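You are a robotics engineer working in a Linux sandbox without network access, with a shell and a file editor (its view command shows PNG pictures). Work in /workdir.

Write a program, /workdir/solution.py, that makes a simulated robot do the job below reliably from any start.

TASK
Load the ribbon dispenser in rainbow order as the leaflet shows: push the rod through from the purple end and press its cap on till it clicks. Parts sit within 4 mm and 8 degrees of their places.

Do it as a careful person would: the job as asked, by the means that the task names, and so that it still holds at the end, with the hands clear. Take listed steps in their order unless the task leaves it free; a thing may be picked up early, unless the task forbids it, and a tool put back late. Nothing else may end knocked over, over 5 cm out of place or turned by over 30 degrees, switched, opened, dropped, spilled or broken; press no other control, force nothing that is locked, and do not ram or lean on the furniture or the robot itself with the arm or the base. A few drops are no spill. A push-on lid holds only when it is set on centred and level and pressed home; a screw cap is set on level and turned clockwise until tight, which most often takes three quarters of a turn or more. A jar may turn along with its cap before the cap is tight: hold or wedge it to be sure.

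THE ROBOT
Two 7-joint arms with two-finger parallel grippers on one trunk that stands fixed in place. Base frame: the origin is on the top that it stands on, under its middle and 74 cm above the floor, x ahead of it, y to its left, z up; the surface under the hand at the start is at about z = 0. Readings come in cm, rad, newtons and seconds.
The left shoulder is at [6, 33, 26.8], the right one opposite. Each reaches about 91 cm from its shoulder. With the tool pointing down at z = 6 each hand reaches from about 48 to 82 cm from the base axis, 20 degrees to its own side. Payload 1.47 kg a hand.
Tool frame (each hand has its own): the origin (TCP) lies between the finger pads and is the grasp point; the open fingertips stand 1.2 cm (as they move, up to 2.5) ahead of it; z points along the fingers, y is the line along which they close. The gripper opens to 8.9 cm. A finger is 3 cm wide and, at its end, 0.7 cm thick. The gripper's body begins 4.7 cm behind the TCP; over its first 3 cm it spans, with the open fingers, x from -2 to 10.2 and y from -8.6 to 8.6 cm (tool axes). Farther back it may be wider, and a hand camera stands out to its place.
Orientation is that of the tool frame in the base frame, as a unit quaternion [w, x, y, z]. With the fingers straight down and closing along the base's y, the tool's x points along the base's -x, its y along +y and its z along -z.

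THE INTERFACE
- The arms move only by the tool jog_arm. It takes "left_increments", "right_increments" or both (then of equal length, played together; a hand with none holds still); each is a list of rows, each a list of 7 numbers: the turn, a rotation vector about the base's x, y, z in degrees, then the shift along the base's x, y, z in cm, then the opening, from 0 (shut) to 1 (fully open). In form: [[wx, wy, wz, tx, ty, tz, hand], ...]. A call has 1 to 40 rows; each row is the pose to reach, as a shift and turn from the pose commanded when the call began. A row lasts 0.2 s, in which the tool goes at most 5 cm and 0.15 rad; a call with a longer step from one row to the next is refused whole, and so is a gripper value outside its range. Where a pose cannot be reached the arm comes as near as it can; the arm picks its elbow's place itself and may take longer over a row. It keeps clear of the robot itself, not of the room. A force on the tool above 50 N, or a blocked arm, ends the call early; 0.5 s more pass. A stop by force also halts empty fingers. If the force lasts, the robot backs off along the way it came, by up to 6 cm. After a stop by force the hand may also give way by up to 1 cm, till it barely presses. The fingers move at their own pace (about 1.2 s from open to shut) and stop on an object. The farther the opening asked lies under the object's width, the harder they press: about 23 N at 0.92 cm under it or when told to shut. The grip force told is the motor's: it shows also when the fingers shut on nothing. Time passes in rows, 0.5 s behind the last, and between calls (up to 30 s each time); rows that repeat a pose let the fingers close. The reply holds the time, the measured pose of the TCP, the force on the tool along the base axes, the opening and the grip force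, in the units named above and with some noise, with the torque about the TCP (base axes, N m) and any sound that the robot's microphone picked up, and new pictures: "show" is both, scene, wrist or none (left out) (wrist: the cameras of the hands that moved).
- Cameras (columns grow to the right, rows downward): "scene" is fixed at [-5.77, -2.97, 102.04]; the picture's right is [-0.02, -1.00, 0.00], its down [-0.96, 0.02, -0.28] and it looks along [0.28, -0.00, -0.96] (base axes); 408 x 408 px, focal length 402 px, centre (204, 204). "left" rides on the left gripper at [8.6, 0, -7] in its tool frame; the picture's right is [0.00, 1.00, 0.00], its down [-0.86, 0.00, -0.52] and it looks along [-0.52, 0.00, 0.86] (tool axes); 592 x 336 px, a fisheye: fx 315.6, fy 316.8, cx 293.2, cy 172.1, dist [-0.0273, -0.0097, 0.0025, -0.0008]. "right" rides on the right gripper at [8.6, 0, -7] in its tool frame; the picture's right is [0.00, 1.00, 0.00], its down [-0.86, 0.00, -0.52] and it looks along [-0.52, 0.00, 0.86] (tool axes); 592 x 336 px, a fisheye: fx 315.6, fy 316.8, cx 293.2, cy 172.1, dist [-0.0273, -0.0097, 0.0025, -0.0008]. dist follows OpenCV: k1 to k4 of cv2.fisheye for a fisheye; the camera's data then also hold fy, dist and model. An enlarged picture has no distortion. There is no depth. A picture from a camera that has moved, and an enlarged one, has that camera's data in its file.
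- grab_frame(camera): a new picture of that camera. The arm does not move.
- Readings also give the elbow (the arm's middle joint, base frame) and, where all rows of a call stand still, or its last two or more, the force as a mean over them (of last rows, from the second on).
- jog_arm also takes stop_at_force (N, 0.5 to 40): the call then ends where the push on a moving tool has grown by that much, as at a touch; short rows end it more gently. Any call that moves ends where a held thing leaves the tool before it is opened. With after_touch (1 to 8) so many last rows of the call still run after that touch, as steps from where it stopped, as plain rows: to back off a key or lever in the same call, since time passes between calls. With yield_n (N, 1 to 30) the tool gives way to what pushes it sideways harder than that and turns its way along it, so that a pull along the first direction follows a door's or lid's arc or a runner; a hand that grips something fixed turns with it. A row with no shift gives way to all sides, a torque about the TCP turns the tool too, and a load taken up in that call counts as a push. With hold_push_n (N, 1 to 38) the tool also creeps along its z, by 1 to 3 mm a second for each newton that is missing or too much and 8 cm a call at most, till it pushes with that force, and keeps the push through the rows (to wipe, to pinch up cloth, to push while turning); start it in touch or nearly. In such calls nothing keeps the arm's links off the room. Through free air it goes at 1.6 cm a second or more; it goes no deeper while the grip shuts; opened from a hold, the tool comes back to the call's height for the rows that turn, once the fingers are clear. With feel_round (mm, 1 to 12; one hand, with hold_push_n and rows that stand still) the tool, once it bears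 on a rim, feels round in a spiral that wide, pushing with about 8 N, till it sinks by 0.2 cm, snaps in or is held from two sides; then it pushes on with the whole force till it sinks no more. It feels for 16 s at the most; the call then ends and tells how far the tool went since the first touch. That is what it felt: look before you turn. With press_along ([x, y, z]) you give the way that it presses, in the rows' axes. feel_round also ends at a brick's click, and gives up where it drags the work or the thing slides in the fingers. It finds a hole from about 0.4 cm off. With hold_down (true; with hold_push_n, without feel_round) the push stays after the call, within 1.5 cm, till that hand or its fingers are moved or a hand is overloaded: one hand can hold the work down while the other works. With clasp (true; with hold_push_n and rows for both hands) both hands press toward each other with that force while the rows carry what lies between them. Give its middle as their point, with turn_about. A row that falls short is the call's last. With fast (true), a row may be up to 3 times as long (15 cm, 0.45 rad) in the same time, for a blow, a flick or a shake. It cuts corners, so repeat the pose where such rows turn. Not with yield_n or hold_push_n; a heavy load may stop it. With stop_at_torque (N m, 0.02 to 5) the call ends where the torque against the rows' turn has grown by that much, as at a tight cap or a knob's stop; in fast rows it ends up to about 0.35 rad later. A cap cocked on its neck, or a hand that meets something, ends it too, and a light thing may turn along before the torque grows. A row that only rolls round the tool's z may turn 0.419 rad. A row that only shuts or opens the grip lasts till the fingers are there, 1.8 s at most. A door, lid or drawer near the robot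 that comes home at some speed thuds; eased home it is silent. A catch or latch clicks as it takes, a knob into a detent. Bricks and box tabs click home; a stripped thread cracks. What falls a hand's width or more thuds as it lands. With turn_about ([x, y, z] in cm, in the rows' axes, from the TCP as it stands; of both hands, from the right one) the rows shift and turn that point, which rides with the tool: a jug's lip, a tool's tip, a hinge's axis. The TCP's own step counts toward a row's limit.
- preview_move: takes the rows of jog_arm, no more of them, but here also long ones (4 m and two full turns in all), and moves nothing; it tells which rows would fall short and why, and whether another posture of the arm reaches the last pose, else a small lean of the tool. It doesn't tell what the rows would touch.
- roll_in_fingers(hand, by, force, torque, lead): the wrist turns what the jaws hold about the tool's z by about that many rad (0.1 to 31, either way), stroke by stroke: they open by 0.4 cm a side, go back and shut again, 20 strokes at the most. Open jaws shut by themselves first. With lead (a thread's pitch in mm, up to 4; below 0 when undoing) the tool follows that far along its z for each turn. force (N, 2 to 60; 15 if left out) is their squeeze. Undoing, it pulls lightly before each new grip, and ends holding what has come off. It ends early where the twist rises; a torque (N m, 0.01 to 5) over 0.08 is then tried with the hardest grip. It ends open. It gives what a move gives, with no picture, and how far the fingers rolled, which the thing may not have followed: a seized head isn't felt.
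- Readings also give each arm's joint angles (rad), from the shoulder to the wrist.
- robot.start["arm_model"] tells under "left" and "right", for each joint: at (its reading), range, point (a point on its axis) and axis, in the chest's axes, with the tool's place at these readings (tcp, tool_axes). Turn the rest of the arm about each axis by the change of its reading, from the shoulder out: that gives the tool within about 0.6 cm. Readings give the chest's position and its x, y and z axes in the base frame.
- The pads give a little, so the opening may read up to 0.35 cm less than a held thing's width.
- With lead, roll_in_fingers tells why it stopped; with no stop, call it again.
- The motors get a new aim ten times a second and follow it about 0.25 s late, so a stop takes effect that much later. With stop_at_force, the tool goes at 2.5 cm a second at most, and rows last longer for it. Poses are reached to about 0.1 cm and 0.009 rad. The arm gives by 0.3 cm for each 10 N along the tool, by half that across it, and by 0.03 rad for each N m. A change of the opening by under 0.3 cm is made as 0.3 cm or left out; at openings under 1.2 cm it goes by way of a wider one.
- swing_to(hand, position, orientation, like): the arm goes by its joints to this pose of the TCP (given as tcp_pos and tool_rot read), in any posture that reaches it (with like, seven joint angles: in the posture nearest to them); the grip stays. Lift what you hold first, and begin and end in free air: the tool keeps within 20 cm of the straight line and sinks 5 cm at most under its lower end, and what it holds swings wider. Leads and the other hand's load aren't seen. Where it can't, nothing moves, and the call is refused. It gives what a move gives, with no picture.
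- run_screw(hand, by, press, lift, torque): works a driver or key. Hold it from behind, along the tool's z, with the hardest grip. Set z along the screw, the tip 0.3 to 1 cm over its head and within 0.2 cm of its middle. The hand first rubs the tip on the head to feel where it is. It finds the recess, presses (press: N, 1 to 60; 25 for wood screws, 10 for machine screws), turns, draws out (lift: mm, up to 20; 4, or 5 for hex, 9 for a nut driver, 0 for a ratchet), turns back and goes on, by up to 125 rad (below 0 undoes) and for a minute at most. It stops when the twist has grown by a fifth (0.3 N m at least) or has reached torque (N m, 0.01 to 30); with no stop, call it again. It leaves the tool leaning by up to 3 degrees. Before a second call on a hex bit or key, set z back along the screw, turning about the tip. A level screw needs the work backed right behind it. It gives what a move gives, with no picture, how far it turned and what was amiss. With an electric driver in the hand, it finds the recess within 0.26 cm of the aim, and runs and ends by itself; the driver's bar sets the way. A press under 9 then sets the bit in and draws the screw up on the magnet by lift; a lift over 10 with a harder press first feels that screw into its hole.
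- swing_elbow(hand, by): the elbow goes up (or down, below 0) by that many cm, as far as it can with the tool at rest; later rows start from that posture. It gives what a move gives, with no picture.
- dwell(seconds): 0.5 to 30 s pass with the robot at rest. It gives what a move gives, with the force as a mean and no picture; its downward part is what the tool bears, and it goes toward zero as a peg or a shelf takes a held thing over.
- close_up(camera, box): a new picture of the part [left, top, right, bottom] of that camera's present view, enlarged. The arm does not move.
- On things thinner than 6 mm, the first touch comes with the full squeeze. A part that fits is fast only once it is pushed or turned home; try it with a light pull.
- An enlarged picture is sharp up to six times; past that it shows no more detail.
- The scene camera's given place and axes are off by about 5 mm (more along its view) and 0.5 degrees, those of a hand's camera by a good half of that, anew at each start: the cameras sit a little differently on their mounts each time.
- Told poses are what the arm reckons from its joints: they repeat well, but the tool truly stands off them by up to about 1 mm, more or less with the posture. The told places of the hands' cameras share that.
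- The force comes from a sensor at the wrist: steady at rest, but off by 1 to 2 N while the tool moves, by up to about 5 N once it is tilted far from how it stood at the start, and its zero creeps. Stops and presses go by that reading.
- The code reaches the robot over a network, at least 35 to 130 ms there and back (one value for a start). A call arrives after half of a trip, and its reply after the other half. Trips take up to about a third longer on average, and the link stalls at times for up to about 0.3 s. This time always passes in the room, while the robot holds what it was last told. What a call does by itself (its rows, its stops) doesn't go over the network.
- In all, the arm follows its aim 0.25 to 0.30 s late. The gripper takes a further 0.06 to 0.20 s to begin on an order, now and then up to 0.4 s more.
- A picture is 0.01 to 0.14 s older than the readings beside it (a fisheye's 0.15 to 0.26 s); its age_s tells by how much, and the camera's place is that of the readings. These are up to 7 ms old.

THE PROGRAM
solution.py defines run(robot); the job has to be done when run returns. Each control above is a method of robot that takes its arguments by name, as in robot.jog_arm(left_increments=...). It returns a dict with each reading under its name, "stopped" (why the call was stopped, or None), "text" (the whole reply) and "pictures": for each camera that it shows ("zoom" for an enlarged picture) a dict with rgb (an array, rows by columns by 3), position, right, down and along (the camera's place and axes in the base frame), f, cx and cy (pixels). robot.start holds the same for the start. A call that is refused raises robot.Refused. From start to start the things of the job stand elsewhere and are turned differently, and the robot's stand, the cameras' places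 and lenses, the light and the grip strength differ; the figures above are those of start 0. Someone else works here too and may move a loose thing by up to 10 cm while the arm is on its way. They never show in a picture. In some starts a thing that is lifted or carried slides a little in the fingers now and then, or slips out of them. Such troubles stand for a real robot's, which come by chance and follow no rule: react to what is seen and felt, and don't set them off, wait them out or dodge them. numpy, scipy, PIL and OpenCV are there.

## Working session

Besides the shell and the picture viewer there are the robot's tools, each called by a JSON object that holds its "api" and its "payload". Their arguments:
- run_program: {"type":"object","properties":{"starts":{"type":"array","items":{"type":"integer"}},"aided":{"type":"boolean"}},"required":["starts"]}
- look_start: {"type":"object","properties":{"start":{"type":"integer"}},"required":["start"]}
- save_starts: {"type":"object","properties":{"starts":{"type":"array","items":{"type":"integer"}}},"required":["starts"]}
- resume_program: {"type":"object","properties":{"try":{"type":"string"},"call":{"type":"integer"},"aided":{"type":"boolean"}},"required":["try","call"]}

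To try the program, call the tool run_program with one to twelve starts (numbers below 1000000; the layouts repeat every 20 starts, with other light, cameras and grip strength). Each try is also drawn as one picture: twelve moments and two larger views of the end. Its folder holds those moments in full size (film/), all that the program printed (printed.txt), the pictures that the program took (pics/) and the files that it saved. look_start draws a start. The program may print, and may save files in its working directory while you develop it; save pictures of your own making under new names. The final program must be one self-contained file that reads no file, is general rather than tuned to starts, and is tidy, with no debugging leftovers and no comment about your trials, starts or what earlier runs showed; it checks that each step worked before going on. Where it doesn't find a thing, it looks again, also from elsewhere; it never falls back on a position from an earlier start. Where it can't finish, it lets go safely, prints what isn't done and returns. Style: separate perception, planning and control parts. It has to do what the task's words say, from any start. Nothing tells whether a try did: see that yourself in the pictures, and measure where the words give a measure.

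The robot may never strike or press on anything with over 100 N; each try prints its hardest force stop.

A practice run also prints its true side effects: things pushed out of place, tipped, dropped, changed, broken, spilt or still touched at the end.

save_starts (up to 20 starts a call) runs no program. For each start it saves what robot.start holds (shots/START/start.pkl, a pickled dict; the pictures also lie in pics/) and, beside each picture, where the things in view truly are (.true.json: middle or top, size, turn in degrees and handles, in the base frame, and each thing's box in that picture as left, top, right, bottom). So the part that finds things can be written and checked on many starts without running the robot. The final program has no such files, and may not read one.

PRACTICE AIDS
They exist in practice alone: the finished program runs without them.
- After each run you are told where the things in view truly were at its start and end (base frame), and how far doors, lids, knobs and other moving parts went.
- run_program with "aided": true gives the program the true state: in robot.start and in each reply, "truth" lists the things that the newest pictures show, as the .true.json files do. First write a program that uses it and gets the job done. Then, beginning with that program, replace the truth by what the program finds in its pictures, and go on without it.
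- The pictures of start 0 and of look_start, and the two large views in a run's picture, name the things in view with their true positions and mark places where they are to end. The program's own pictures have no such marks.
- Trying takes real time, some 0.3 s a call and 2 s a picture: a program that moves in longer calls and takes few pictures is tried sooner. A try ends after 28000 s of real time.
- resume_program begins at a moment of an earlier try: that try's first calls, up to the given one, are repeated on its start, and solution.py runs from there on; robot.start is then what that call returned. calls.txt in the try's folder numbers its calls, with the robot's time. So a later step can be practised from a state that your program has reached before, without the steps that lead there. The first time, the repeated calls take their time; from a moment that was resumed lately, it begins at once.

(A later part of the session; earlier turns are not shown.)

```bash
cd /workdir; cat src/e_kin.py src/f_plan.py
```

```text
# ---------------------------------------------------------------- planning: postures

ELBOW_LIMIT = 35.0  # the room may end close beside the arm: the left elbow stays about over its base
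SWIVEL = 2  # the joint that swings the elbow sideways
LEAST_BEND, WRIST_LIMIT = 0.75, 2.75  # rad, of the elbow and of the last joint


def pointing_down(position, camera_bearing):
    """The tool pose with the fingers straight down and the camera standing out in this direction."""
    return Pose(position, turn(Z * camera_bearing) @ np.diag([1.0, -1, -1]))


class Kinematics:
    """The joints of one arm."""

    def __init__(self, start, hand):
        model, chest = start["arm_model"][hand], np.array(start["chest position"])
        self.side = 1 if hand == "left" else -1
        self.at, self.limits = np.array(model["at"]), np.array(model["range"]) + [0.06, -0.06]
        self.limits[3, 0], self.limits[6] = LEAST_BEND, (-WRIST_LIMIT, WRIST_LIMIT)
        self.points, self.axes = np.array(model["point"]) + chest, unit(np.array(model["axis"]))
        self.tool = Pose(model["tcp"] + chest, Rotation.from_matrix(np.transpose(model["tool_axes"])).as_matrix())
        self.shoulder = self.points[0]
        self.parked = pointing_down([44, 34 if hand == "left" else -38, 32], self.side * np.pi / 2)
        self.parked_joints = self.posture(self.parked)

    def chain(self, joints):
        """The tool's pose, and a point and the axis of each joint."""
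        link, points, axes = Pose(), [], []
        for point, axis, angle in zip(self.points, self.axes, joints - self.at):
            points.append(link(point))
            axes.append(link.R @ axis)
            rotation = turn(axis * angle)
            link = link * Pose(point - rotation @ point, rotation)
        return link * self.tool, np.array(points), np.array(axes)

    def reach(self, pose, joints, held=None):
        """The joints, but for one that is held, moved as little as may be till the tool has this pose; and the
        elbow's place."""
        joints, free = joints.copy(), np.arange(7) != held
        for _ in range(15):
            tool, points, axes = self.chain(joints)
            error = np.r_[(pose.p - tool.p) / 30, cv2.Rodrigues(pose.R @ tool.R.T)[0].ravel()]
            if np.abs(error).max() < 2e-3:
                return joints, points[3]
            slope = np.r_[np.cross(axes, tool.p - points).T / 30, axes.T][:, free]
            step = slope.T @ np.linalg.solve(slope @ slope.T + 1e-4 * np.eye(6), error)
            joints[free] += step * min(1, 0.5 / np.abs(step).max())
        return None, None

    def allows(self, joints, elbow, spare):
        return (joints is not None and elbow[1] < ELBOW_LIMIT
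                and np.all((joints > self.limits[:, 0] + spare) & (joints < self.limits[:, 1] - spare)))

    def posture(self, pose, spare=0.0, onward=None):
        """Joint angles that reach the pose with the elbow up and off the wall and with some rad to spare, and from
        which a straight move to the pose onward does too; or None."""
        line = pose.p - self.shoulder
        bearing = np.arctan2(line[1], line[0])
        if not 8 < np.linalg.norm(line[:2]) < 80:
            return None
        upright = np.array([-self.side * bearing, 0, 0, 2.2, 0, 1, -self.side * wrap(bearing - pose.yaw)])
        upright = self.reach(pose, upright, SWIVEL)[0]
        if upright is None or upright[3] > self.limits[3, 1] + 0.06:
            return None
        for swivel in (0, 0.25, -0.25, 0.5, -0.5, 0.75):
            joints, elbow = self.reach(pose, upright + swivel * np.eye(7)[SWIVEL], SWIVEL)
            if self.allows(joints, elbow, spare) and (onward is None or self.allows(*self.reach(onward, joints), spare)):
                return joints
        return None

    def balls(self, joints):
        """The centres and radii of balls that take in the arm and its hand."""
        tool, points, _ = self.chain(joints)
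        spine = [self.shoulder - Z * 20, *points[[0, 2, 3, 4, 6]]]
        links = np.concatenate([np.linspace(a, b, 8) for a, b in zip(spine, spine[1:])])
        hand = tool([(0, 0, 0), (0, 4, -5), (0, -4, -5), (-1, 0, -10), (8, 0, -9)])
        return np.r_[links, hand], np.r_[np.full(len(links), 5.5), 3, 4, 4, 5.5, 3.5]


def arms_apart(arm, joints, other_joints):
    """The gap between an arm and the other one in these postures."""
    (ours, radii), (theirs, other_radii) = arm.kinematics.balls(joints), arm.other.kinematics.balls(other_joints)
    return (np.linalg.norm(ours[:, None] - theirs, axis=2) - radii[:, None] - other_radii).min()
# ---------------------------------------------------------------- planning: room, grips and routes

HOVER = 12.5  # height of the TCP at which a hand and its load pass over the parts
LEAST_ROOM, SPARE = 0.4, 0.025  # cm around the hand; rad left in each joint at the work place
MIDDLE = np.array([32.0, 0, 0])
WALLS = (GRID[..., 0] > 63) | (GRID[..., 1] > 48)  # where the surveyed table ends, the room may end too
WIDTHS = {"cradle": TROUGH_WIDTH, "rod": 2 * KNOB_RADIUS, "cap": 2 * KNOB_RADIUS,
          **dict.fromkeys(RAINBOW, 2 * SPOOL_RADIUS)}
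KNOB_OVERHANG = 0.65  # fingers stand this far off the middle of a knob, so that they stay clear of the wall
Grip = collections.namedtuple("Grip", "tool width cost")  # the tool's pose in the part's frame
Transfer = collections.namedtuple("Transfer", "arm pose grip goal")


def roof(solid, pose):
    """The height of a solid's top over the cells of the grid."""
    corners, heights = pose(solid.corners), np.zeros(GRID.shape[:2])
    inside, normals = footprint(corners), solid.planes[:, :3] @ pose.R.T
    upward = normals[:, 2] > 0.4
    tops = ((pose.p - GRID[inside]) @ normals[upward].T - solid.planes[upward, 3]) / normals[upward, 2]
    heights[inside] = tops.min(axis=1, initial=corners[:, 2].max())
    return heights


class Space:
    """The room above the table without some of the parts, as the distance from any point to the nearest thing."""

    def __init__(self, world, without=(), taking=None):
        heights = np.where(WALLS, 30, world.clutter)
        if world.on_a_rest(taking):  # a rest leaves its own part free to be taken
            heights = np.where(around(taking, world.poses[taking]) < 4, 0, heights)
        for x, y, radius, height in FIXTURES:
            heights = np.maximum(heights, height * (np.linalg.norm(GRID - [x, y, 0], axis=-1) < radius))
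        for name, pose in world.poses.items():
            for solid in world.shape(name).solids if name not in (*without, taking) else ():
                heights = np.maximum(heights, roof(solid, pose))
        self.distance = (ndimage.distance_transform_edt(heights[..., None] <= np.arange(0, 30, CELL)) - 0.5) * CELL

    def room(self, points):
        """The least distance of the points, which lie along the last axis but one."""
        places = np.moveaxis(cells(points), -1, 0)
        return ndimage.map_coordinates(self.distance, places, order=1, mode="nearest").min(axis=-1)


def crowding(room):
    """The cost of having little room."""
    return np.where(room < LEAST_ROOM, np.inf, 1 / np.clip(room, LEAST_ROOM, 4))


def opening_for(width):
    return round(width + 1.6, 1)


def hand_points(grip):
    """The open hand around a part, in the part's frame."""
    return grip.tool(hand_shape(opening_for(grip.width)).points)


def grip_across(along, level, width, camera_bearing, pitch=0.0, cost=0.0):
    """A grip from above across a part's axis, with the fingers' ends down to this level of the part's frame."""
    tool = Pose(R=turn(Y * pitch)) * pointing_down([0, 0, 0], camera_bearing)
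    tips = np.array([along, 0, level + FINGER_HALF * abs(np.sin(pitch))])
    return Grip(tool.shifted(tips - tool.R[:, 2] * fingertip(width)), width, cost + 2 * abs(pitch))


def working_grips(name, seated=()):
    """The grips with which a part can be put into its place."""
    if name == "cradle":
        return [grip_across(along, 1.5, TROUGH_WIDTH, bearing, pitch, abs(along) / 4)
                for along in (0, 2, -2, 4, -4) for bearing in (0, np.pi) for pitch in (0, 0.26, -0.26)
                if abs(along + 8 * pitch) < 4.5]
    if name in RAINBOW:
        slot = RAINBOW.index(name)
        along = (0.8 * np.sign(2 - slot) if slot in (0, 4) else
                 0.5 * ((RAINBOW[slot - 1] in seated) - (RAINBOW[slot + 1] in seated)))
        level = -1.0 if along else -0.8
        return [grip_across(along, level, WIDTHS[name], bearing) for bearing in (0, np.pi)]
    return [grip_across(-KNOB_OVERHANG, -0.75, WIDTHS[name], np.pi)]


def still_fit(load, seated):
    """Whether a held part sits near enough to its working grip to be put into its place."""
    finger = Z * (fingertip(load.width) - np.array([[0], [2.5]]))
    off = load.pose.inverse(finger) - working_grips(load.name, seated)[0].tool(finger)
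    return np.abs(off[:, 0]).max() < 0.25 and -0.85 < off[0, 2] < 0.4


def lowest_fingertips(name, seated):
    """How far down the fingers can follow a spool: to the trough, or to the rims of its two neighbours."""
    slot = RAINBOW.index(name)
    return 4.9 if slot not in (0, 4) and {RAINBOW[slot - 1], RAINBOW[slot + 1]} <= set(seated) else 2.9


def any_grips(name):
    """The grips with which a part can at least be moved, or tipped over if it stands on end."""
    places = {"rod": [(0, -0.75, 2 * KNOB_RADIUS)] + [(along, -0.35, 2 * SHAFT_RADIUS) for along in (5.5, 7.5, 9.5, 11.5)],
              "cap": [(0, -0.95, 2 * KNOB_RADIUS), (0, -0.95, 2 * KNOB_HALF)]}.get(name, [(0, -1.5, 2 * SPOOL_RADIUS)])
    grips = [grip_across(along, level, width, bearing, pitch, abs(along - 6) / 4 * (width < 1))
             for along, level, width in places for bearing in (0, np.pi) for pitch in np.radians(np.arange(-30, 31, 5))]
    if name != "rod":
        along, level = (0.3, -0.95) if name == "cap" else (0.55, -1.9)
        grips += [grip_across(side * along, level, WIDTHS[name], bearing, side * 0.61) for side, bearing in ((1, 0), (-1, np.pi))]
    by_the_ends = Pose.level([0, 0, 0], np.pi / 2)
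    return [grip._replace(tool=by_the_ends * grip.tool) if grip.width == 2 * KNOB_HALF else grip for grip in grips]


def alike_poses(name, pose):
    """The poses that a part may be taken to have, as it is alike all round or end for end."""
    if pose.on_end:
        return [pose * Pose(R=turn(X * roll)) for roll in np.arange(8) * np.pi / 4]
    return [pose, pose * END_FOR_END] if name in RAINBOW else [pose]


def hovering(tool):
    return Pose([*tool.p[:2], max(tool.p[2], HOVER)], tool.R)


def more_in_the_open(tool):
    inward = MIDDLE - tool.p * [1, 1, 0]
    return tool.shifted(inward * 5 / max(np.linalg.norm(inward), 5) + Z * 2 * (tool.p[2] < 25))


def reaches(arm, tool, other_tool=None, spare=0.0):
    """Whether an arm can come down to a pose from above, with the other one parked or at other_tool."""
    if arm.barred_from(tool) or other_tool is not None and arm.other.barred_from(other_tool):
        return False
    other = arm.other.kinematics.parked_joints if other_tool is None else arm.other.kinematics.posture(other_tool, spare)
    postures = (arm.kinematics.posture(pose, spare) for pose in (tool, hovering(tool)))
    gap = 2 if other_tool is None else 4.5
    return other is not None and all(q is not None and arms_apart(arm, q, other) > gap for q in postures)


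def cost_of_leaving(hand, goal, space):
    """The crowding of a hand at a goal; to let go, it opens less than to take."""
    return crowding(space.room(goal(hand)) + 0.3)


def can_put(arm, grips, goal, space):
    return any(np.isfinite(cost_of_leaving(hand_points(grip), goal, space)) and reaches(arm, goal * grip.tool)
               for grip in grips)


def plan_transfer(arms, poses, grips, goals, space):
    """The handiest way to bring a part, which may be taken to have any of these poses, to one of the goals, which
    come with their costs; or None."""
    options = []
    for pose, grip in itertools.product(poses, grips):
        hand, tool = hand_points(grip), pose * grip.tool
        taking = grip.cost + crowding(space.room(pose(hand)))
        able = [arm for arm in arms if np.isfinite(taking) and pose(hand)[:, 2].min() > 0.1 and reaches(arm, tool)]
        for cost, goal in goals if able else ():
            cost += taking + cost_of_leaving(hand, goal, space) + 0.05 * abs(wrap(goal.yaw - pose.yaw))
            options += [(cost - 0.01 * arm.side * tool.p[1], Transfer(arm, pose, grip, goal))
                        for arm in able if np.isfinite(cost)]
    options = (transfer for _, transfer in sorted(options, key=lambda option: option[0]))
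    return next((t for t in options if reaches(t.arm, t.goal * t.grip.tool)), None)


def plan_goal(arm, goals, space):
    """The best of the goals, which come with their costs, for the part that an arm holds; or None."""
    hand = hand_points(Grip(arm.load.pose.inverse, arm.load.width, 0))
    options = sorted(((cost + cost_of_leaving(hand, goal, space), goal) for cost, goal in goals), key=lambda pair: pair[0])
    return next((goal for cost, goal in options if np.isfinite(cost) and reaches(arm, arm.tool_for(goal))), None)


def thinned(points):
    return points[np.unique((points / 1.5).round(), axis=0, return_index=True)[1]]


def roomy_poses(needs, lie, side, step=2):
    """Poses on the table that point roughly to the left (side 1) or right (side -1), with their costs, the best
    first. needs pairs spaces with the points that want room in them."""
    places, poses = np.mgrid[14:51:step, -30:31:step, 0:1].reshape(3, -1).T, []
    for yaw in side * np.radians(np.arange(30, 151, 7.5 * step)):
        turned = Pose.level([0, 0, 0], yaw) * lie
        costs = sum(crowding(space.room(turned(points) + places[:, None])) for space, points in needs)
        costs = costs + 0.3 * abs(np.cos(yaw)) + 0.02 * np.linalg.norm((places - MIDDLE) * [2, 1, 0], axis=1)
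        poses += [(cost, turned.shifted(place)) for cost, place in zip(costs, places) if np.isfinite(cost)]
    return sorted(poses, key=lambda pair: pair[0])


# In the cradle's frame: where rod and cap set out from, and from where the other hand looks at the rod's tip.
STARTS = {"rod": home("rod") * Pose([-(ROD_REACH - KNOB_HALF + 1.5), 0, 0]), "cap": home("cap") * Pose([-3, 0, 0])}
LOOKOUTS = [pointing_down([4, side * 7, HOVER + 2.5], np.pi - side * 0.2) for side in (1, -1)]
# Fingers that back the white wall while the rod goes in, back the knob while the cap goes on, or push the cap.
BEHIND_WALL = Grip(pointing_down([-WALL_OUTSIDE - FINGER_HALF - 0.1, 0, 2.6 + fingertip(3)], np.pi), 3.0, 0)
BEHIND_KNOB = Grip(pointing_down([WALL_OUTSIDE + 2 * KNOB_HALF + FINGER_HALF, 0, 3.3 + fingertip(0)], 0), 0.0, 0)
BEHIND_CAP = Grip(END_FOR_END * BEHIND_KNOB.tool, 0.0, 0)


def crew(rig, cradle):
    """Which arm puts in the rod and which one the cap."""
    return {"rod": rig.right, "cap": rig.left} if cradle.axis[1] < 0 else {"rod": rig.left, "cap": rig.right}


def work_needs(world):
    """The room that loading takes around the cradle, now and once the spools and the rod have left their rests."""
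    rod, cap = (hand_points(working_grips(name)[0]) for name in ("rod", "cap"))
    middle = [np.mgrid[-8.5:8.5:12j, -5:5:8j, 0:1].reshape(3, -1).T]
    ends = [STARTS["cap"](cap), home("cap")(cap), hand_points(BEHIND_WALL), hand_points(BEHIND_KNOB)]
    if not set(RAINBOW) <= set(world.seated):
        middle += [thinned(home(name)(hand_points(grip))) for name in RAINBOW[::4] for grip in working_grips(name)]
    if "rod" not in world.seated:
        ends += [STARTS["rod"](np.r_[rod, KNOB.corners] + X * depth) for depth in np.arange(0, ROD_REACH + 1, 1.5)]
    return [(Space(world, ["cradle"]), np.concatenate(middle)),
            (Space(world, ["cradle", "rod", *RAINBOW]), thinned(np.concatenate(ends)))]


def both_reach(rig, world, cradle):
    """Whether the two arms can work together at the cradle's ends."""
    rod, cap = (working_grips(name)[0].tool for name in ("rod", "cap"))
    rod_arm, cap_arm = crew(rig, cradle).values()
    needs = [(cap_arm, STARTS["cap"] * cap), (rod_arm, home("rod") * rod, STARTS["cap"] * cap),
             (rod_arm, home("rod") * rod, home("cap") * cap), (rod_arm, BEHIND_KNOB.tool, BEHIND_CAP.tool)]
    if "rod" not in world.seated:
        needs = [(rod_arm, STARTS["rod"] * rod, *other) for other in (LOOKOUTS[:1], LOOKOUTS[1:], ())] + needs
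    return (abs(cradle.axis[1]) > 0.4
            and all(reaches(arm, *(cradle * tool for tool in tools), spare=SPARE) for arm, *tools in needs)
            and ("rod" in world.seated or rod_arm.kinematics.posture(
                hovering(cradle * STARTS["rod"] * rod), SPARE, cradle * home("rod") * rod) is not None))


def same_place(pose, other):
    return np.all(np.less(pose.apart(other), (2.5, 0.15)))


def workable(rig, world):
    cradle = world.poses["cradle"]
    return (all(space.room(cradle(points)) > LEAST_ROOM for space, points in work_needs(world))
            and both_reach(rig, world, cradle))


def work_places(rig, world, step=2):
    """Poses with their costs at which the cradle can be loaded, if possible with rod and cap taken as they lie."""
    needs, places = work_needs(world), []
    takes = {name: (world.poses[name], working_grips(name)[0], Space(world, ["cradle"], name))
             for name in ("rod", "cap") if name in world.poses}
    for side in (-1, 1):
        arms = crew(rig, Pose.level([0, 0, 0], side * np.pi / 2))
        regrips = sum(not plan_transfer([arms[name]], [pose], [grip], [(0, pose)], space)
                      for name, (pose, grip, space) in takes.items())
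        options = (option for option in roomy_poses(needs, Pose(), side, step) if both_reach(rig, world, option[1]))
        for cost, cradle in itertools.islice(options, 30):
            gaps = [np.linalg.norm(np.maximum(np.abs(cradle.inverse(pose.p)[:2]) - (7.25, 3), 0))
                    for pose, _, _ in takes.values()]
            places.append((cost + 0.5 * regrips + sum(max(0, 7 - gap) for gap in gaps), cradle))
    return places if len(places) > 8 or step == 1 else work_places(rig, world, 1)


def free_places(world, name, arm):
    """Poses with their costs at which a part can be laid down so that this arm can take it for its place."""
    height, dip = LIES[name][name != "cap"]
    grip = working_grips(name, world.seated)[0]
    points = thinned(np.r_[SHAPES[name].points * [1, 1.5, 1], hand_points(grip)])
    options = roomy_poses([(Space(world, [name]), points)], Pose(Z * height, turn(Y * dip)), -arm.side)
    return list(itertools.islice((option for option in options if reaches(arm, option[1] * grip.tool)), 60))


def plan_route(arm, goal, space, onward):
    """Poses with their joint angles through which an arm can swing to a goal clear of everything; or None."""
    kinematics, points = arm.kinematics, np.concatenate([pose(thinned(shape.points)) for shape, pose in arm.bodies()])
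    start, end = arm.joints, kinematics.posture(goal, onward=onward)
    if end is None:
        return None

    def room(joints):
        swept = np.array([kinematics.chain(q)[0](points) for q in joints])
        return min(space.room(swept).min(), swept[..., 2].min() - 2, *(arms_apart(arm, q, arm.other.joints) for q in joints))

    needed, halfway = min(1.2, room([start, end]) - 0.3), kinematics.chain((start + end) / 2)[0]
    between = (arm.aim.p + goal.p) / 2
    detours = [pointing_down([*(between + pull * (MIDDLE - between))[:2], between[2] + rise], halfway.yaw)
               for rise in (0, 5, 11) for pull in (0, 0.5, 1)]
    for stops in [[]] + [[pose] for pose in detours]:
        route = [(pose, kinematics.posture(pose)) for pose in stops] + [(goal, end)]
        legs = [start] + [joints for _, joints in route]
        if all(q is not None for q in legs) and all(room(np.linspace(a, b, 16)) > needed for a, b in zip(legs, legs[1:])):
            return route
    return None
```

```bash
cd /workdir; cat src/g_control.py; cat t_debug.py; cat mk.sh; cat dev.py
```

```text
# ---------------------------------------------------------------- control: arms and cameras

class Trouble(Exception):
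    """A step did not go as it should."""


class Blocked(Trouble):
    """An arm does not get to a pose, and trying again will not help."""


class NoWay(Blocked):
    """The same, without anything having been touched."""


# A held part, with its pose in the tool's frame and the pose that it was taken from.
Load = collections.namedtuple("Load", "name shape pose width origin")


class Rig:
    """The robot and its newest readings."""

    def __init__(self, robot):
        self.robot, self.reading, self.sounds = robot, robot.start, ""
        self.left, self.right = self.arms = [Arm(self, hand) for hand in ("left", "right")]
        self.left.other, self.right.other = self.right, self.left

    def move(self, control, **arguments):
        try:
            self.reading = getattr(self.robot, control)(**arguments)
        except self.robot.Refused as refusal:
            raise NoWay("%s was refused: %s" % (control, refusal)) from refusal
        self.sounds += str(self.reading.get("heard") or "")
        return self.reading

    def shift_both(self, shifts):
        """Moves both hands at once, each by its own short shift. Returns why it was stopped, or None."""
        rows = {arm.hand + "_increments": [[0, 0, 0, *(share * by).tolist(), arm.opening / FULL_GAP] for share in (0.5, 1, 1)]
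                for arm, by in shifts.items()}
        reply = self.move("jog_arm", **rows)
        return [arm.arrived(arm.aim.shifted(by), reply) for arm, by in shifts.items()][0]

    def hands(self):
        return [(hand_shape(round(arm.gap, 1)), arm.pose) for arm in self.arms]


class Camera:
    """The camera on one hand."""

    def __init__(self, arm):
        self.arm, self.robot, self.mount = arm, arm.rig.robot, Mount(0.2, 0.004)
        self.whole = View(self.robot.start["pictures"][arm.hand], self.mount)
        self.calibrated = False

    def picture(self):
        picture = self.robot.grab_frame(camera=self.arm.hand)["pictures"][self.arm.hand]
        return View(picture, self.mount, self.arm.rig.hands())

    def close_up(self, points):
        """An enlarged picture that takes in these points as far as the camera sees them."""
        pixels = self.whole.project(points, (self.arm.pose * HAND_CAMERA).nudged(self.mount.error))
        low, high = (np.clip(corner, 0, self.whole.size) for corner in (pixels.min(axis=0), pixels.max(axis=0)))
        half = np.minimum(max((high - low).max(), 60), self.whole.size) / 2
        middle = np.clip((low + high) / 2, half, self.whole.size - half)
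        reply = self.robot.close_up(camera=self.arm.hand, box=[int(v) for v in (*(middle - half), *(middle + half))])
        return View(reply["pictures"]["zoom"], self.mount, self.arm.rig.hands())

    def calibrate(self):
        """Takes the colour cast from the table below, and the camera's seat from the open fingers."""
        rgb = self.picture().rgb.reshape(-1, 3) + 1
        self.mount.balance = self.mount.balance / np.median(rgb / rgb.mean(axis=1, keepdims=True), axis=0)
        picture = self.robot.close_up(camera=self.arm.hand, box=[125, 0, 461, 336])["pictures"]["zoom"]
        self.calibrated = calibrate(View(picture, self.mount), self.arm.pose) > 0.6


class Arm:
    """One arm with its hand."""

    def __init__(self, rig, hand):
        self.rig, self.hand, self.other, self.load = rig, hand, None, None
        self.kinematics = Kinematics(rig.robot.start, hand)
        self.side = self.kinematics.side
        self.aim, self.opening = self.pose, FULL_GAP
        self.setbacks = []  # goals that it did not get to; one that is listed twice is barred
        self.camera = Camera(self)

    def read(self, name):
        return np.array(self.rig.reading["%s_%s" % (self.hand, name)], float)

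    @property
    def pose(self):
        return Pose(self.read("tcp_pos"), Rotation.from_quat(np.roll(self.read("tool_rot"), -1)).as_matrix())

    @property
    def gap(self):
        return float(self.read("finger_gap"))

    @property
    def force(self):
        return self.read("force")

    @property
    def joints(self):
        return self.read("joint angles")

    @property
    def holding(self):
        return self.load is not None and self.gap > self.load.width - 0.6

    def barred_from(self, tool):
        return sum(np.linalg.norm((pose.p - tool.p)[:2]) < 2.5 and pose.apart(tool)[1] < 0.2 for pose in self.setbacks) > 1

    def bodies(self):
        """The hand and what it holds, in the tool's frame."""
        return [(hand_shape(round(self.gap, 1)), Pose())] + ([(self.load.shape, self.load.pose)] if self.load else [])

    def tool_for(self, pose):
        """The tool's pose that gives the held part this one."""
        return pose * self.load.pose.inverse

    def arrived(self, goal, reply):
        self.aim = self.pose if reply["stopped"] else goal
        return reply["stopped"]

    def jog(self, goal, step=3.0, **options):
        """A straight line to a pose, then a moment's rest. Returns why it was stopped, or None."""
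        distance, angle = self.aim.apart(goal)
        count = min(int(max(distance / step, angle / 0.1)) + 1, 39)
        change = np.r_[np.degrees(turn_vector(goal.R @ self.aim.R.T)), goal.p - self.aim.p]
        rows = [[*(change * min(row / count, 1)).tolist(), self.opening / FULL_GAP] for row in range(1, count + 2)]
        return self.arrived(goal, self.rig.move("jog_arm", **{self.hand + "_increments": rows}, **options))

    def fingers(self, opening):
        self.opening = float(np.clip(opening, 0, FULL_GAP))
        rows = [[0, 0, 0, 0, 0, 0, self.opening / FULL_GAP]] * 3
        return self.arrived(self.aim, self.rig.move("jog_arm", **{self.hand + "_increments": rows}))

    def swing(self, goal, joints):
        orientation = np.roll(Rotation.from_matrix(goal.R).as_quat(), 1)
        return self.arrived(goal, self.rig.move("swing_to", hand=self.hand, position=goal.p.tolist(),
                                                orientation=orientation.tolist(), like=joints.tolist()))
import time, os, pickle
STAY=True
np.set_printoptions(precision=2,suppress=True,linewidth=200)
_T={'truth':[], 'n':0, 'calls':0, 'zoom':0}
def _true(name):
    key={'cradle':'dispenser cradle','rod':'wooden rod','cap':'purple end cap'}.get(name,name+' ribbon spool')
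    for t in _T['truth'] or []:
        if t['name']==key: return t
def _cmp(name,shape,pose):
    t=_true(name)
    if not t: return ''
    mid={'cradle':[0,0,2.9],'rod':[7.95,0,0]}.get(name,[0,0,0]); d=(pose(mid)-t['centre'])@pose.upright.R
    a=np.degrees(pose.yaw)-t['yaw']-(90 if name in RAINBOW else 180 if name=='cap' else 0)
    return ' err %s %.1f'%(d,(a+90)%180-90 if name in RAINBOW else (a+180)%360-180)
class _Spy:
    def __init__(s,robot):
        s._r=robot
        if 'left' not in robot.start.get('pictures',{}) or 'right' not in robot.start['pictures']:
            s.start=dict(robot.start); s.start['pictures']={h:robot.grab_frame(camera=h)['pictures'][h] for h in ('left','right')}; _T['calls']+=2
    def __getattr__(s,k):
        v=getattr(s._r,k)
        if not callable(v) or k=='Refused': return v
        def call(**a):
            r=v(**a); _T['calls']+=1; _T['zoom']+=k=='close_up'
            if k=='grab_frame': _T['pic']=r['pictures'][a['camera']]
            if r.get('truth'): _T['truth']=r['truth']
            extra={x:r[x] for x in r if 'sound' in x.lower() or 'hear' in x.lower()}
            if k in('jog_arm','swing_to'):
                h='left' if ('left_increments' in a or a.get('hand')=='left') else 'right'
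                if 'left_increments' in a and 'right_increments' in a: print('   #%d both'%_T['calls'],*['%s f%s'%(np.array(r[x+'_tcp_pos']),np.array(r[x+'_force'])) for x in ('left','right')],extra or '',r['stopped'] or '')
                elif r['stopped'] or extra or 'stop_at_force' in a or 'hold_push_n' in a:
                    print('   #%d t%.0f %s %s p%s f%s gap %.2f %s %s'%(_T['calls'],r['time'],k,h,np.array(r[h+'_tcp_pos']),np.array(r[h+'_force']),r[h+'_finger_gap'],(r['stopped'] or '')[:80],extra or ''))
            return r
        return call
def _overlay(view,shape,pose,others,name):
    im=np.ascontiguousarray(np.clip(view.rgb*min(3,170/np.percentile(view.rgb,90)),0,255).astype(np.uint8))
    e=Edges(view,shape,pose,others,2,False)
    for p,w in zip(view.project(pose(e.points)),e.weight): cv2.circle(im,tuple(np.round(p).astype(int).tolist()),1,(0,255,255) if w>0.3 else (255,0,0),-1)
    cv2.imwrite('fit%03d_%s.jpg'%(_T['n'],name),im[...,::-1]); _T['n']+=1
_fit=fit
def _measure(self,name,shape,guesses,views,freedom,slack,others,_m=Handler.measure):
    global fit
    def spy(*a):
        pose=a[1]; p,s=_fit(*a); print('  fit%03d #%d %s %s moved %s sup %s%s%s'%(_T['n'],_T['calls'],name,p,pose.inverse(p.p),s,_cmp(name,shape,p),' end %d %.2f'%end_contrast(views[0],p) if name=='cap' else ''))
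        pickle.dump(dict(name=name,seated=self.world.seated,pose=(pose.p,pose.R),fit=(p.p,p.R),freedom=freedom,slack=slack,truth=_T['truth'],
            loose={n:(q.p,q.R) for n,q in self.world.poses.items()},loads=[(x.load.name,(x.pose*x.load.pose).p,(x.pose*x.load.pose).R) for x in self.rig.arms if x.load],
            views=[dict(call=v.call,zoom=v.zoom,error=v.mount.error,balance=v.mount.balance,hands=v.hs) for v in views]),open('fit%03d.pkl'%_T['n'],'wb'))
        for v in views: _overlay(v,shape,p,others,name)
        return p,s
    fit=spy
    try: return _m(self,name,shape,guesses,views,freedom,slack,others)
    finally: fit=_fit
Handler.measure=_measure
def _close_up(self,points,_c=Camera.close_up):
    v=_c(self,points); v.call=_T['calls']; v.zoom=_T['zoom']-1; v.hs=[(round(a.gap,1),a.pose.p,a.pose.R) for a in self.arm.rig.arms]; return v
Camera.close_up=_close_up
def _trace(cls,n,after=None):
    f=getattr(cls,n)
    def g(self,*a,**k):
        print('#%d cpu%.0f %s %s'%(_T['calls'],time.process_time(),n,' '.join(x if isinstance(x,str) else x.hand if isinstance(x,Arm) else '%s c%.1f -> %s'%(x.arm.hand,x.grip.cost,x.goal) if isinstance(x,Transfer) else '' for x in a)))
        r=f(self,*a,**k)
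        if after: after(self)
        return r
    setattr(cls,n,g)
def _show(self):
    print('  seated',self.world.seated,'cal',[a.camera.calibrated for a in self.rig.arms])
    for n,p in self.world.poses.items(): print('  ',n,p)
def _survey(self,views,_s=World.survey):
    print('#%d cpu%.0f survey %d'%(_T['calls'],time.process_time(),len(views))); _s(self,views)
    print('  seated',self.seated,'missing',self.missing)
    for n,p in self.poses.items(): print('  ',n,p)
    pickle.dump(dict(poses={n:(q.p,q.R) for n,q in self.poses.items()},seated=self.seated,clutter=self.clutter.astype(np.float32),ceiling=self.ceiling.astype(np.float32),
        views=[dict(pic=v.pic,error=v.mount.error,balance=v.mount.balance,hands=v.hs) for v in views]),open('survey%03d.pkl'%_T['calls'],'wb'))
World.survey=_survey
def _picture(self,_c=Camera.picture):
    v=_c(self); v.pic=_T['pic']; v.hs=[(round(a.gap,1),a.pose.p,a.pose.R) for a in self.arm.rig.arms]; return v
Camera.picture=_picture
for _n in ('approach','lay_down','let_go'): _trace(Handler,_n)
def _likeness(name,shape,pose,views,*a,_l=likeness):
    r=_l(name,shape,pose,views,*a)
    if _T.get('order'): print('  like',name,r)
    return r
likeness=_likeness
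def _order(views,cradle,_o=in_rainbow_order):
    _T['order']=True
    try: return _o(views,cradle)
    finally: _T['order']=False
in_rainbow_order=_order
def _open(tool,_o=more_in_the_open):
    print('#%d OPEN'%_T['calls'],tool); return _o(tool)
more_in_the_open=_open
for _n in ('place_cradle','load_spool','insert_rod','press_cap','put_back','draw_out'):
    if hasattr(Job,_n): _trace(Job,_n)
_run=run
def run(robot):
    import builtins
    RESUMED=STAY and robot.start['time']>1
    log=open('log.txt','w'); real=builtins.print
    def both(*a,**k):
        real(*a,file=log,flush=True)
        if not str(a[0]).startswith((' ','#')): real('#%d'%_T['calls'],*a)
    globals()['print']=both
    if RESUMED:
        Job.place_cradle=lambda self: None
    _run(_Spy(robot))
#!/bin/bash
cd /workdir && ./build.sh solution.py src/head.py src/?_*.py "$@" && python3 -m pyflakes solution.py 2>/dev/null; python3 -c "import ast;ast.parse(open('/workdir/solution.py').read())"
import glob,re,sys,json,pickle,time
from off import load
SRC=[f for f in ['src/head.py']+sorted(glob.glob('src/?_*.py'))]
for f in SRC: exec(compile(open(f).read(),f,'exec'))
from PIL import Image
np.set_printoptions(precision=3,suppress=True,linewidth=200)
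def truth(k):
    T={}
    for f in glob.glob('shots/%d/pics/*.true.json'%k):
        for t in json.load(open(f))['things']:
            if t['name']=='leaflet' and t['centre'][1]<-30: continue
            T[t['name']]=t
    P={}
    for n,t in T.items():
        c=np.array(t['centre']); y=np.radians(t['yaw'])
        if n=='dispenser cradle': P['cradle']=Pose.level([c[0],c[1],0],y)
        elif 'ribbon spool' in n: P[n.split()[0]]=Pose.level([c[0],c[1],4.22],y+np.pi/2)
        elif n=='wooden rod': P['rod']=Pose.level(c-7.9*np.array([np.cos(y),np.sin(y),0]),y)
        elif n=='purple end cap': P['cap']=Pose.level(c,y+np.pi)
    return P,T
def overlay(view,bodies,scale=1,edges=()):
    im=np.ascontiguousarray(cv2.resize(np.clip(view.rgb*min(3,170/np.percentile(view.rgb,90)),0,255).astype(np.uint8),None,fx=scale,fy=scale,interpolation=cv2.INTER_CUBIC))
    for i,(shape,pose) in enumerate(bodies):
        e=Edges(view,shape,pose,[b for j,b in enumerate(bodies) if j!=i],1,False)
        for p in view.project(pose(e.points)): cv2.circle(im,tuple(np.round((p+0.5)*scale-0.5).astype(int).tolist()),1 if scale>1 else 0,(0,255,255),-1)
    for e in edges:
        for p,w in zip(e.found,e.weight):
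            if w>0.2: cv2.circle(im,tuple(np.round((p+0.5)*scale-0.5).astype(int).tolist()),0,(255,0,0),-1)
    return im
def sheet(ims,cols,out='v/m.png'):
    H=max(i.shape[0] for i in ims); W=max(i.shape[1] for i in ims); rows=-(-len(ims)//cols)
    S=np.zeros((rows*H,cols*W,3),np.uint8)
    for k,i in enumerate(ims): S[k//cols*H:k//cols*H+i.shape[0],k%cols*W:k%cols*W+i.shape[1]]=i
    Image.fromarray(S).save(out)
def rundir(k,runs=('005','006','007')):
    for r in runs:
        g=glob.glob('runs/%s_start%d'%(r,k))
        if g: return g[0]
def survey_files(k):
    d=rundir(k)
    return sorted(glob.glob(d+'/pics/*_left.png'))[1:3+(k>11)]+sorted(glob.glob(d+'/pics/*_right.png'))[1:3+(k>11)]
DEBUG=False; MERIT=[]
def survey_views(k):
    M=pickle.load(open('cal5.pkl','rb')); V=[]; mounts={}
    for f in survey_files(k):
        h='left' if 'left' in f else 'right'; p=load(f)
        if h not in mounts:
            m=mounts[h]=Mount(.2,.004); m.error=M[k,h]
            rgb=p['rgb'].reshape(-1,3)+1.0
            m.balance=(1/np.median(rgb/rgb.mean(1,keepdims=True),0)).astype(np.float32)
        v=View(p,mounts[h]); v.hands=[(hand_shape(8.9),v.told*HAND_CAMERA.inverse)]; V.append(v)
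    return V
def err(name,pose,true):
    d=true.inverse(pose.p); a=np.degrees(wrap(pose.yaw-true.yaw))
    if name not in('cradle','rod','cap'): a=(a+90)%180-90
    return '%s %.2f/%.0f'%(name[:3],np.linalg.norm(d),a)
def fitcase(f):
    """views and data of one saved fit"""
    import os
    D=pickle.load(open(f,'rb')); d=os.path.dirname(f)
    calls=[int(l.split()[0]) for l in open(d+'/calls.txt') if 'close_up' in l]; pics=sorted(glob.glob(d+'/pics/*_zoom.png'),key=lambda s:int(os.path.basename(s).split('_')[0]))
    V=[]; calls=calls[len(calls)-len(pics):]; off=int(os.environ.get('OFF',0))
    for v in D['views']:
        m=Mount(.2,.004); m.error=v['error']; m.balance=v['balance']
        V.append(View(load(pics[v['zoom'] if 'zoom' in v else calls.index(v['call']+off)]),m,[(hand_shape(g),Pose(p,R)) for g,p,R in v['hands']]))
    n=D['name']; D['V']=V; D['shape']=loaded_cradle(D['seated']) if n=='cradle' else SHAPES[n]
    sh=lambda m: loaded_cradle(D['seated']) if m=='cradle' else SHAPES[m]
    D['others']=[(sh(m),Pose(*p)) for m,p in D['loose'].items() if m!=n]+[(sh(m),Pose(p,R)) for m,p,R in D['loads'] if m!=n]
    key={'cradle':'dispenser cradle','rod':'wooden rod','cap':'purple end cap'}.get(n,n+' ribbon spool')
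    D['true']=next((np.array(t['centre']) for t in D['truth'] if t['name']==key),None)
    D['pose']=Pose(*D['pose']); D['fit']=Pose(*D['fit'])
    return D
def run_views(d,nums):
    """survey views of a run; mounts from the finger close-ups"""
    d=glob.glob('runs/'+d+'*')[0]; V=[]; mounts={}
    files=sorted(glob.glob(d+'/pics/*.png'),key=lambda s:int(s.split('/')[-1].split('_')[0]))
    for i,f in enumerate(files):
        h=f.split('_')[-1][:-4]
        if h in('left','right') and h not in mounts and i+1<len(files) and 'zoom' in files[i+1]:
            m=mounts[h]=Mount(.2,.004); rgb=load(f)['rgb'].reshape(-1,3)+1.0
            m.balance=(1/np.median(rgb/rgb.mean(1,keepdims=True),0)).astype(np.float32)
            calibrate(View(load(files[i+1]),m),View(load(f),m).told*HAND_CAMERA.inverse)
    for n in nums:
        f=glob.glob(d+'/pics/%03d_*.png'%n)[0]; v=View(load(f),mounts[f.split('_')[-1][:-4]])
        v.hands=[(hand_shape(8.9),v.told*HAND_CAMERA.inverse)]; V.append(v)
    return V
class FakeRobot:
    def __init__(s,k): s.start=pickle.load(open('shots/%d/start.pkl'%(k%20),'rb'))
def survey_case(run,i=0):
    d=glob.glob('runs/'+run)[0]; f=sorted(glob.glob(d+'/survey*.pkl'),key=lambda s:int(s.split('survey')[-1][:-4]))[i]; D=pickle.load(open(f,'rb'))
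    w=World(); w.poses={n:Pose(*p) for n,p in D['poses'].items()}; w.seated=D['seated']; w.clutter=D['clutter'].astype(float); w.ceiling=D['ceiling'].astype(float)
    V=[]
    for v in D['views']:
        m=Mount(.2,.004); m.error=v['error']; m.balance=v['balance']
        V.append(View(v['pic'],m,[(hand_shape(g),Pose(p,R)) for g,p,R in v['hands']]))
    return Rig(FakeRobot(int(d.split('start')[-1]))),w,V
def height_map(w,pts=(),s=3):
    H=w.clutter; im=np.zeros(H.shape+(3,),np.uint8); im[H>0]=(np.clip(H[H>0]/20,0,1)[:,None]*[150,150,150]+[90,70,60])
    col=dict(cradle=(255,255,255),red=(255,0,0),orange=(255,140,0),yellow=(255,255,0),green=(0,200,0),blue=(60,60,255),rod=(200,150,100),cap=(255,0,255))
    for x,y,r,h in FIXTURES: im[np.linalg.norm(GRID-[x,y,0],axis=-1)<r]=(0,120,120)
    for n,p in w.poses.items():
        for so in w.shape(n).solids: im[footprint(p(so.corners))]=col[n]
    im=cv2.resize(im,None,fx=s,fy=s,interpolation=cv2.INTER_NEAREST)
    for P in pts:
        for c in cells(np.asarray(P)): cv2.circle(im,(int(c[1]*s+1),int(c[0]*s+1)),1,(0,255,255),-1)
    return np.ascontiguousarray(im[::-1,::-1])
```

```bash
cd /workdir; sed -n 1,240p src/h_task.py
```

```text
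# ---------------------------------------------------------------- control: looking and handling

# Where a hand takes pictures, as x, y to its own side, and whether its camera looks inward (1) or outward (-1).
SURVEY_PLACES = ((33, 29, 1), (30, 14, 1), (33, 0, 1))
SEARCH_PLACES = ((48, 18, 1), (46, 22, -1), (30, 18, -1), (20, 6, 1))


class Handler:
    """Looks at the parts, takes them and lays them down."""

    def __init__(self, robot):
        self.rig, self.world = Rig(robot), World()

    def check_stop(self, arm, goal, stopped):
        """A move may only be stopped by a touch just before its goal. A goal is barred after a hard stop or after
        two touches."""
        touched = "as was asked" in (stopped or "")
        if stopped and not (touched and arm.pose.apart(goal)[0] < 0.25):
            arm.setbacks += [goal] * (1 if touched else 0 if "left the tool" in stopped else 2)
            raise (Blocked if arm.barred_from(goal) else Trouble)("the %s hand was %s" % (arm.hand, stopped))

    def move(self, arm, goal, **options):
        """A straight move that has to get to its goal."""
        self.check_stop(arm, goal, arm.jog(goal, **options))
        if arm.pose.apart(goal)[0] > 0.6:
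            arm.aim = arm.pose
            arm.setbacks += [goal] * 2
            raise NoWay("the %s hand falls short of its goal" % arm.hand)

    def swing(self, arm, goal, onward):
        route = plan_route(arm, goal, Space(self.world), onward)
        if route is None:
            raise NoWay("the %s hand has no free way" % arm.hand)
        for pose, joints in route:
            self.check_stop(arm, goal, arm.swing(pose, joints))

    def travel(self, arm, goal, onward=None):
        """Up from between the parts, and over them to a pose, from where it may go straight onward; tight places are
        left and entered in a straight line."""
        if arm.aim.p[2] < HOVER - 0.5:
            self.move(arm, hovering(arm.aim))
        try:
            self.swing(arm, goal, onward)
        except NoWay:
            arm.setbacks += [goal] * 2
            self.move(arm, more_in_the_open(arm.aim))
            self.swing(arm, more_in_the_open(goal), onward or goal)
            del arm.setbacks[-2:]
        self.move(arm, goal)

    def park(self, *arms):
        for arm in sorted(arms, key=lambda arm: arm.side * arm.aim.p[1]):
            if arm.aim.apart(arm.kinematics.parked)[0] > 1:
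                self.travel(arm, arm.kinematics.parked)

    def pictures(self, places):
        """Each hand in turn passes over its half of the table and takes pictures."""
        self.park(*self.rig.arms)
        views = []
        for arm in self.rig.arms:
            arm.fingers(FULL_GAP)
            for x, y, inward in places:
                with contextlib.suppress(NoWay):
                    self.travel(arm, pointing_down([x, arm.side * y, 25], inward * arm.side * np.pi / 2))
                if not arm.camera.calibrated:
                    arm.camera.calibrate()
                views.append(arm.camera.picture())
            self.park(arm)
        return views

    def survey(self):
        views = self.pictures(SURVEY_PLACES)
        self.world.survey(views)
        if self.world.missing:
            self.world.survey(views + self.pictures(SEARCH_PLACES))
        if self.world.missing:
            raise Trouble("not found: " + ", ".join(self.world.missing))

    def loads(self, but=None):
        return [(arm.load.shape, arm.pose * arm.load.pose) for arm in self.rig.arms if arm.load and arm is not but]

    def snap(self, arm, shape, pose):
        return arm.camera.close_up(pose(shape.middle + (shape.corners - shape.middle) * (1 + 1.2 / shape.radius)))

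    def measure(self, name, shape, guesses, views, freedom, slack, others):
        """Fits a part to close views, from each guess in turn till one is borne out well. Returns the pose and how
        well the worst view bears it out."""
        def starts():
            yield guesses[0], slack
            yield vote(shape, guesses[0], views, freedom, 0.8, others), 0.25
            yield from ((guess, slack) for guess in guesses[1:])

        best, pose = 0.38, None
        for guess, its_slack in starts():
            fitted, support = fit(shape, guess, views, freedom, its_slack, others)
            if np.nan_to_num(support).min() > best:
                best, pose = np.nan_to_num(support).min(), fitted
            if best > 0.7:
                break
        if pose is None:
            raise Trouble("the %s is not as expected" % name)
        return pose, best

    def look_at(self, arm, name, slack=0.7, views=None):
        """Measures a loose part anew from close by."""
        shape, pose = self.world.shape(name), self.world.poses[name]
        if name == "cradle":
            pose = Pose.level(pose.p * [1, 1, 0], pose.yaw)
        views, others = views or [self.snap(arm, shape, pose)], self.world.bodies(name) + self.loads()
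        guesses = [pose * Pose(shift) for shift in (0 * X, 0.5 * X, -0.5 * X, 0.6 * Y, -0.6 * Y)]
        freedom = freedom_of(ON_TABLE if name == "cradle" else LOOSE, pose)
        pose, _ = self.measure(name, shape, guesses, views, freedom, slack, others)
        if name == "cap" and cap_is_backwards(views, pose):
            pose, _ = self.measure(name, shape, [pose * END_FOR_END], views, freedom, 0.3, others)
        self.world.poses[name] = pose
        return pose

    def look_at_load(self, arm, views=None):
        """Measures how the part now sits in the fingers. Returns how sure that is."""
        name, shape, pose, _, _ = arm.load
        if not arm.holding:
            raise Trouble("the %s has slipped out" % name)
        views, others = views or [self.snap(arm, shape, arm.pose * pose)], self.world.bodies() + self.loads(arm)
        guesses = [arm.pose * pose.shifted(slide) for slide in (0, 0.6 * Z, -0.6 * Z, 0.6 * X, -0.6 * X)]
        pose, support = self.measure(name, shape, guesses, views, freedom_of(IN_HAND, pose), 0.7, others)
        arm.load = arm.load._replace(pose=arm.pose.inverse * pose)
        return support

    def follow_load(self, arm):
        """The same where the last measurement will do if the picture tells too little."""
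        try:
            self.look_at_load(arm)
        except Trouble:
            if not arm.holding:
                raise

    def approach(self, name, transfer):
        """Brings the open hand over a part. Returns whether the part lies the way round that was planned for."""
        arm, self.world.poses[name], grip, _ = transfer
        self.park(arm.other)
        self.travel(arm, hovering(transfer.pose * grip.tool))
        arm.fingers(opening_for(grip.width))
        return self.look_at(arm, name).axis @ transfer.pose.axis > 0

    def grasp(self, name, arm, grip):
        planned = self.world.poses[name] * grip.tool
        top = self.world.poses[name](self.world.shape(name).corners)[:, 2].max()
        above = Z * (top + 1.5 - planned(hand_shape(grip.width).corners)[:, 2].min())
        self.move(arm, planned.shifted(above))
        tool = self.look_at(arm, name, 0.4) * grip.tool
        if tool.apart(planned)[1] > 0.3:
            raise Trouble("the %s lies otherwise than it seemed" % name)
        self.move(arm, tool.shifted(above))
        self.move(arm, tool, stop_at_force=5)
        arm.fingers(grip.width - 1.2)
        if not -0.5 < arm.gap - grip.width < 0.3:
            arm.fingers(opening_for(grip.width))
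            raise Trouble("the fingers did not close on the %s" % name)
        origin = self.world.poses.pop(name)
        in_hand = Pose(arm.pose.inverse(origin.p) * [1, 0, 1], grip.tool.R.T)
        arm.load = Load(name, self.world.shape(name), in_hand, grip.width, origin)

    def lift(self, arm):
        self.move(arm, arm.aim.shifted(Z * 2), step=0.7)
        self.move(arm, hovering(arm.aim), step=1.5)
        self.follow_load(arm)

    def let_go(self, arm):
        name, _, pose, width, _ = arm.load
        self.world.poses[name], arm.load = arm.pose * pose, None
        arm.fingers(width + 1.1)
        self.move(arm, hovering(arm.aim), step=1.5)

    def lay_down(self, arm, goal):
        name = arm.load.name
        self.travel(arm, hovering(arm.tool_for(goal)))
        self.follow_load(arm)
        tool = arm.tool_for(goal)
        if not arm.jog(tool.shifted(Z * 0.8), stop_at_force=5):
            arm.jog(tool.shifted(Z * -0.3), step=0.1, stop_at_force=3)
        if not arm.holding or arm.pose.p[2] > tool.p[2] + 1.0:
            raise Trouble("the %s did not come down as it should" % name)
        self.let_go(arm)
        self.world.poses[name] = goal
        self.look_at(arm, name)


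# ---------------------------------------------------------------- the job

LOADING_ORDER = ("red", "blue", "orange", "green", "yellow")  # the ends first, while the fingers have room
ROUNDS = 8  # after a trouble, the table is surveyed anew and the job taken up where it stands
HELD_PRESS, FIRM_PRESS = 23.0, 36.0  # N on the cap: through the grip, and through the shut fingers


class Job(Handler):
    """The steps of the leaflet."""

    def __init__(self, robot):
        super().__init__(robot)
        self.work_place, self.bad_places = None, []

    @property
    def clicked(self):
        return "snap" in self.rig.sounds or "click" in self.rig.sounds

    @property
    def cradle(self):
        return self.world.poses["cradle"]

    def carry_cradle(self):
        """Brings the cradle to the best place for the work. Returns whether there is one."""
        goals = [(cost + 3 * sum(same_place(goal, bad) for bad in self.bad_places), goal)
                 for cost, goal in work_places(self.rig, self.world)]
        transfer = plan_transfer(self.rig.arms, [self.cradle], working_grips("cradle"), goals,
                                 Space(self.world, taking="cradle"))
        if transfer:
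            self.approach("cradle", transfer)
            self.grasp("cradle", transfer.arm, transfer.grip)
            self.lift(transfer.arm)
            self.lay_down(transfer.arm, transfer.goal)
        return bool(transfer)

    def place_cradle(self):
        """Sees to it that the cradle stands where both hands can work at its ends."""
        if self.world.caught("rod") or self.work_place and same_place(self.work_place, self.cradle):
            return
        will_do = workable(self.rig, self.world)
        if not will_do or any(same_place(self.cradle, bad) for bad in self.bad_places):
            if not self.carry_cradle() and not will_do:
                raise Trouble("the cradle cannot be brought to a place with room around it")
        self.work_place = self.cradle

    def drop_work_place(self):
        if self.work_place:
            self.bad_places.append(self.work_place)
        self.work_place = None

    def fetch(self, name, arms, goal):
        """Gets a part into one of these hands, held so that it can go to the goal; if need be, it is first moved."""
        grips = working_grips(name, self.world.seated)
```

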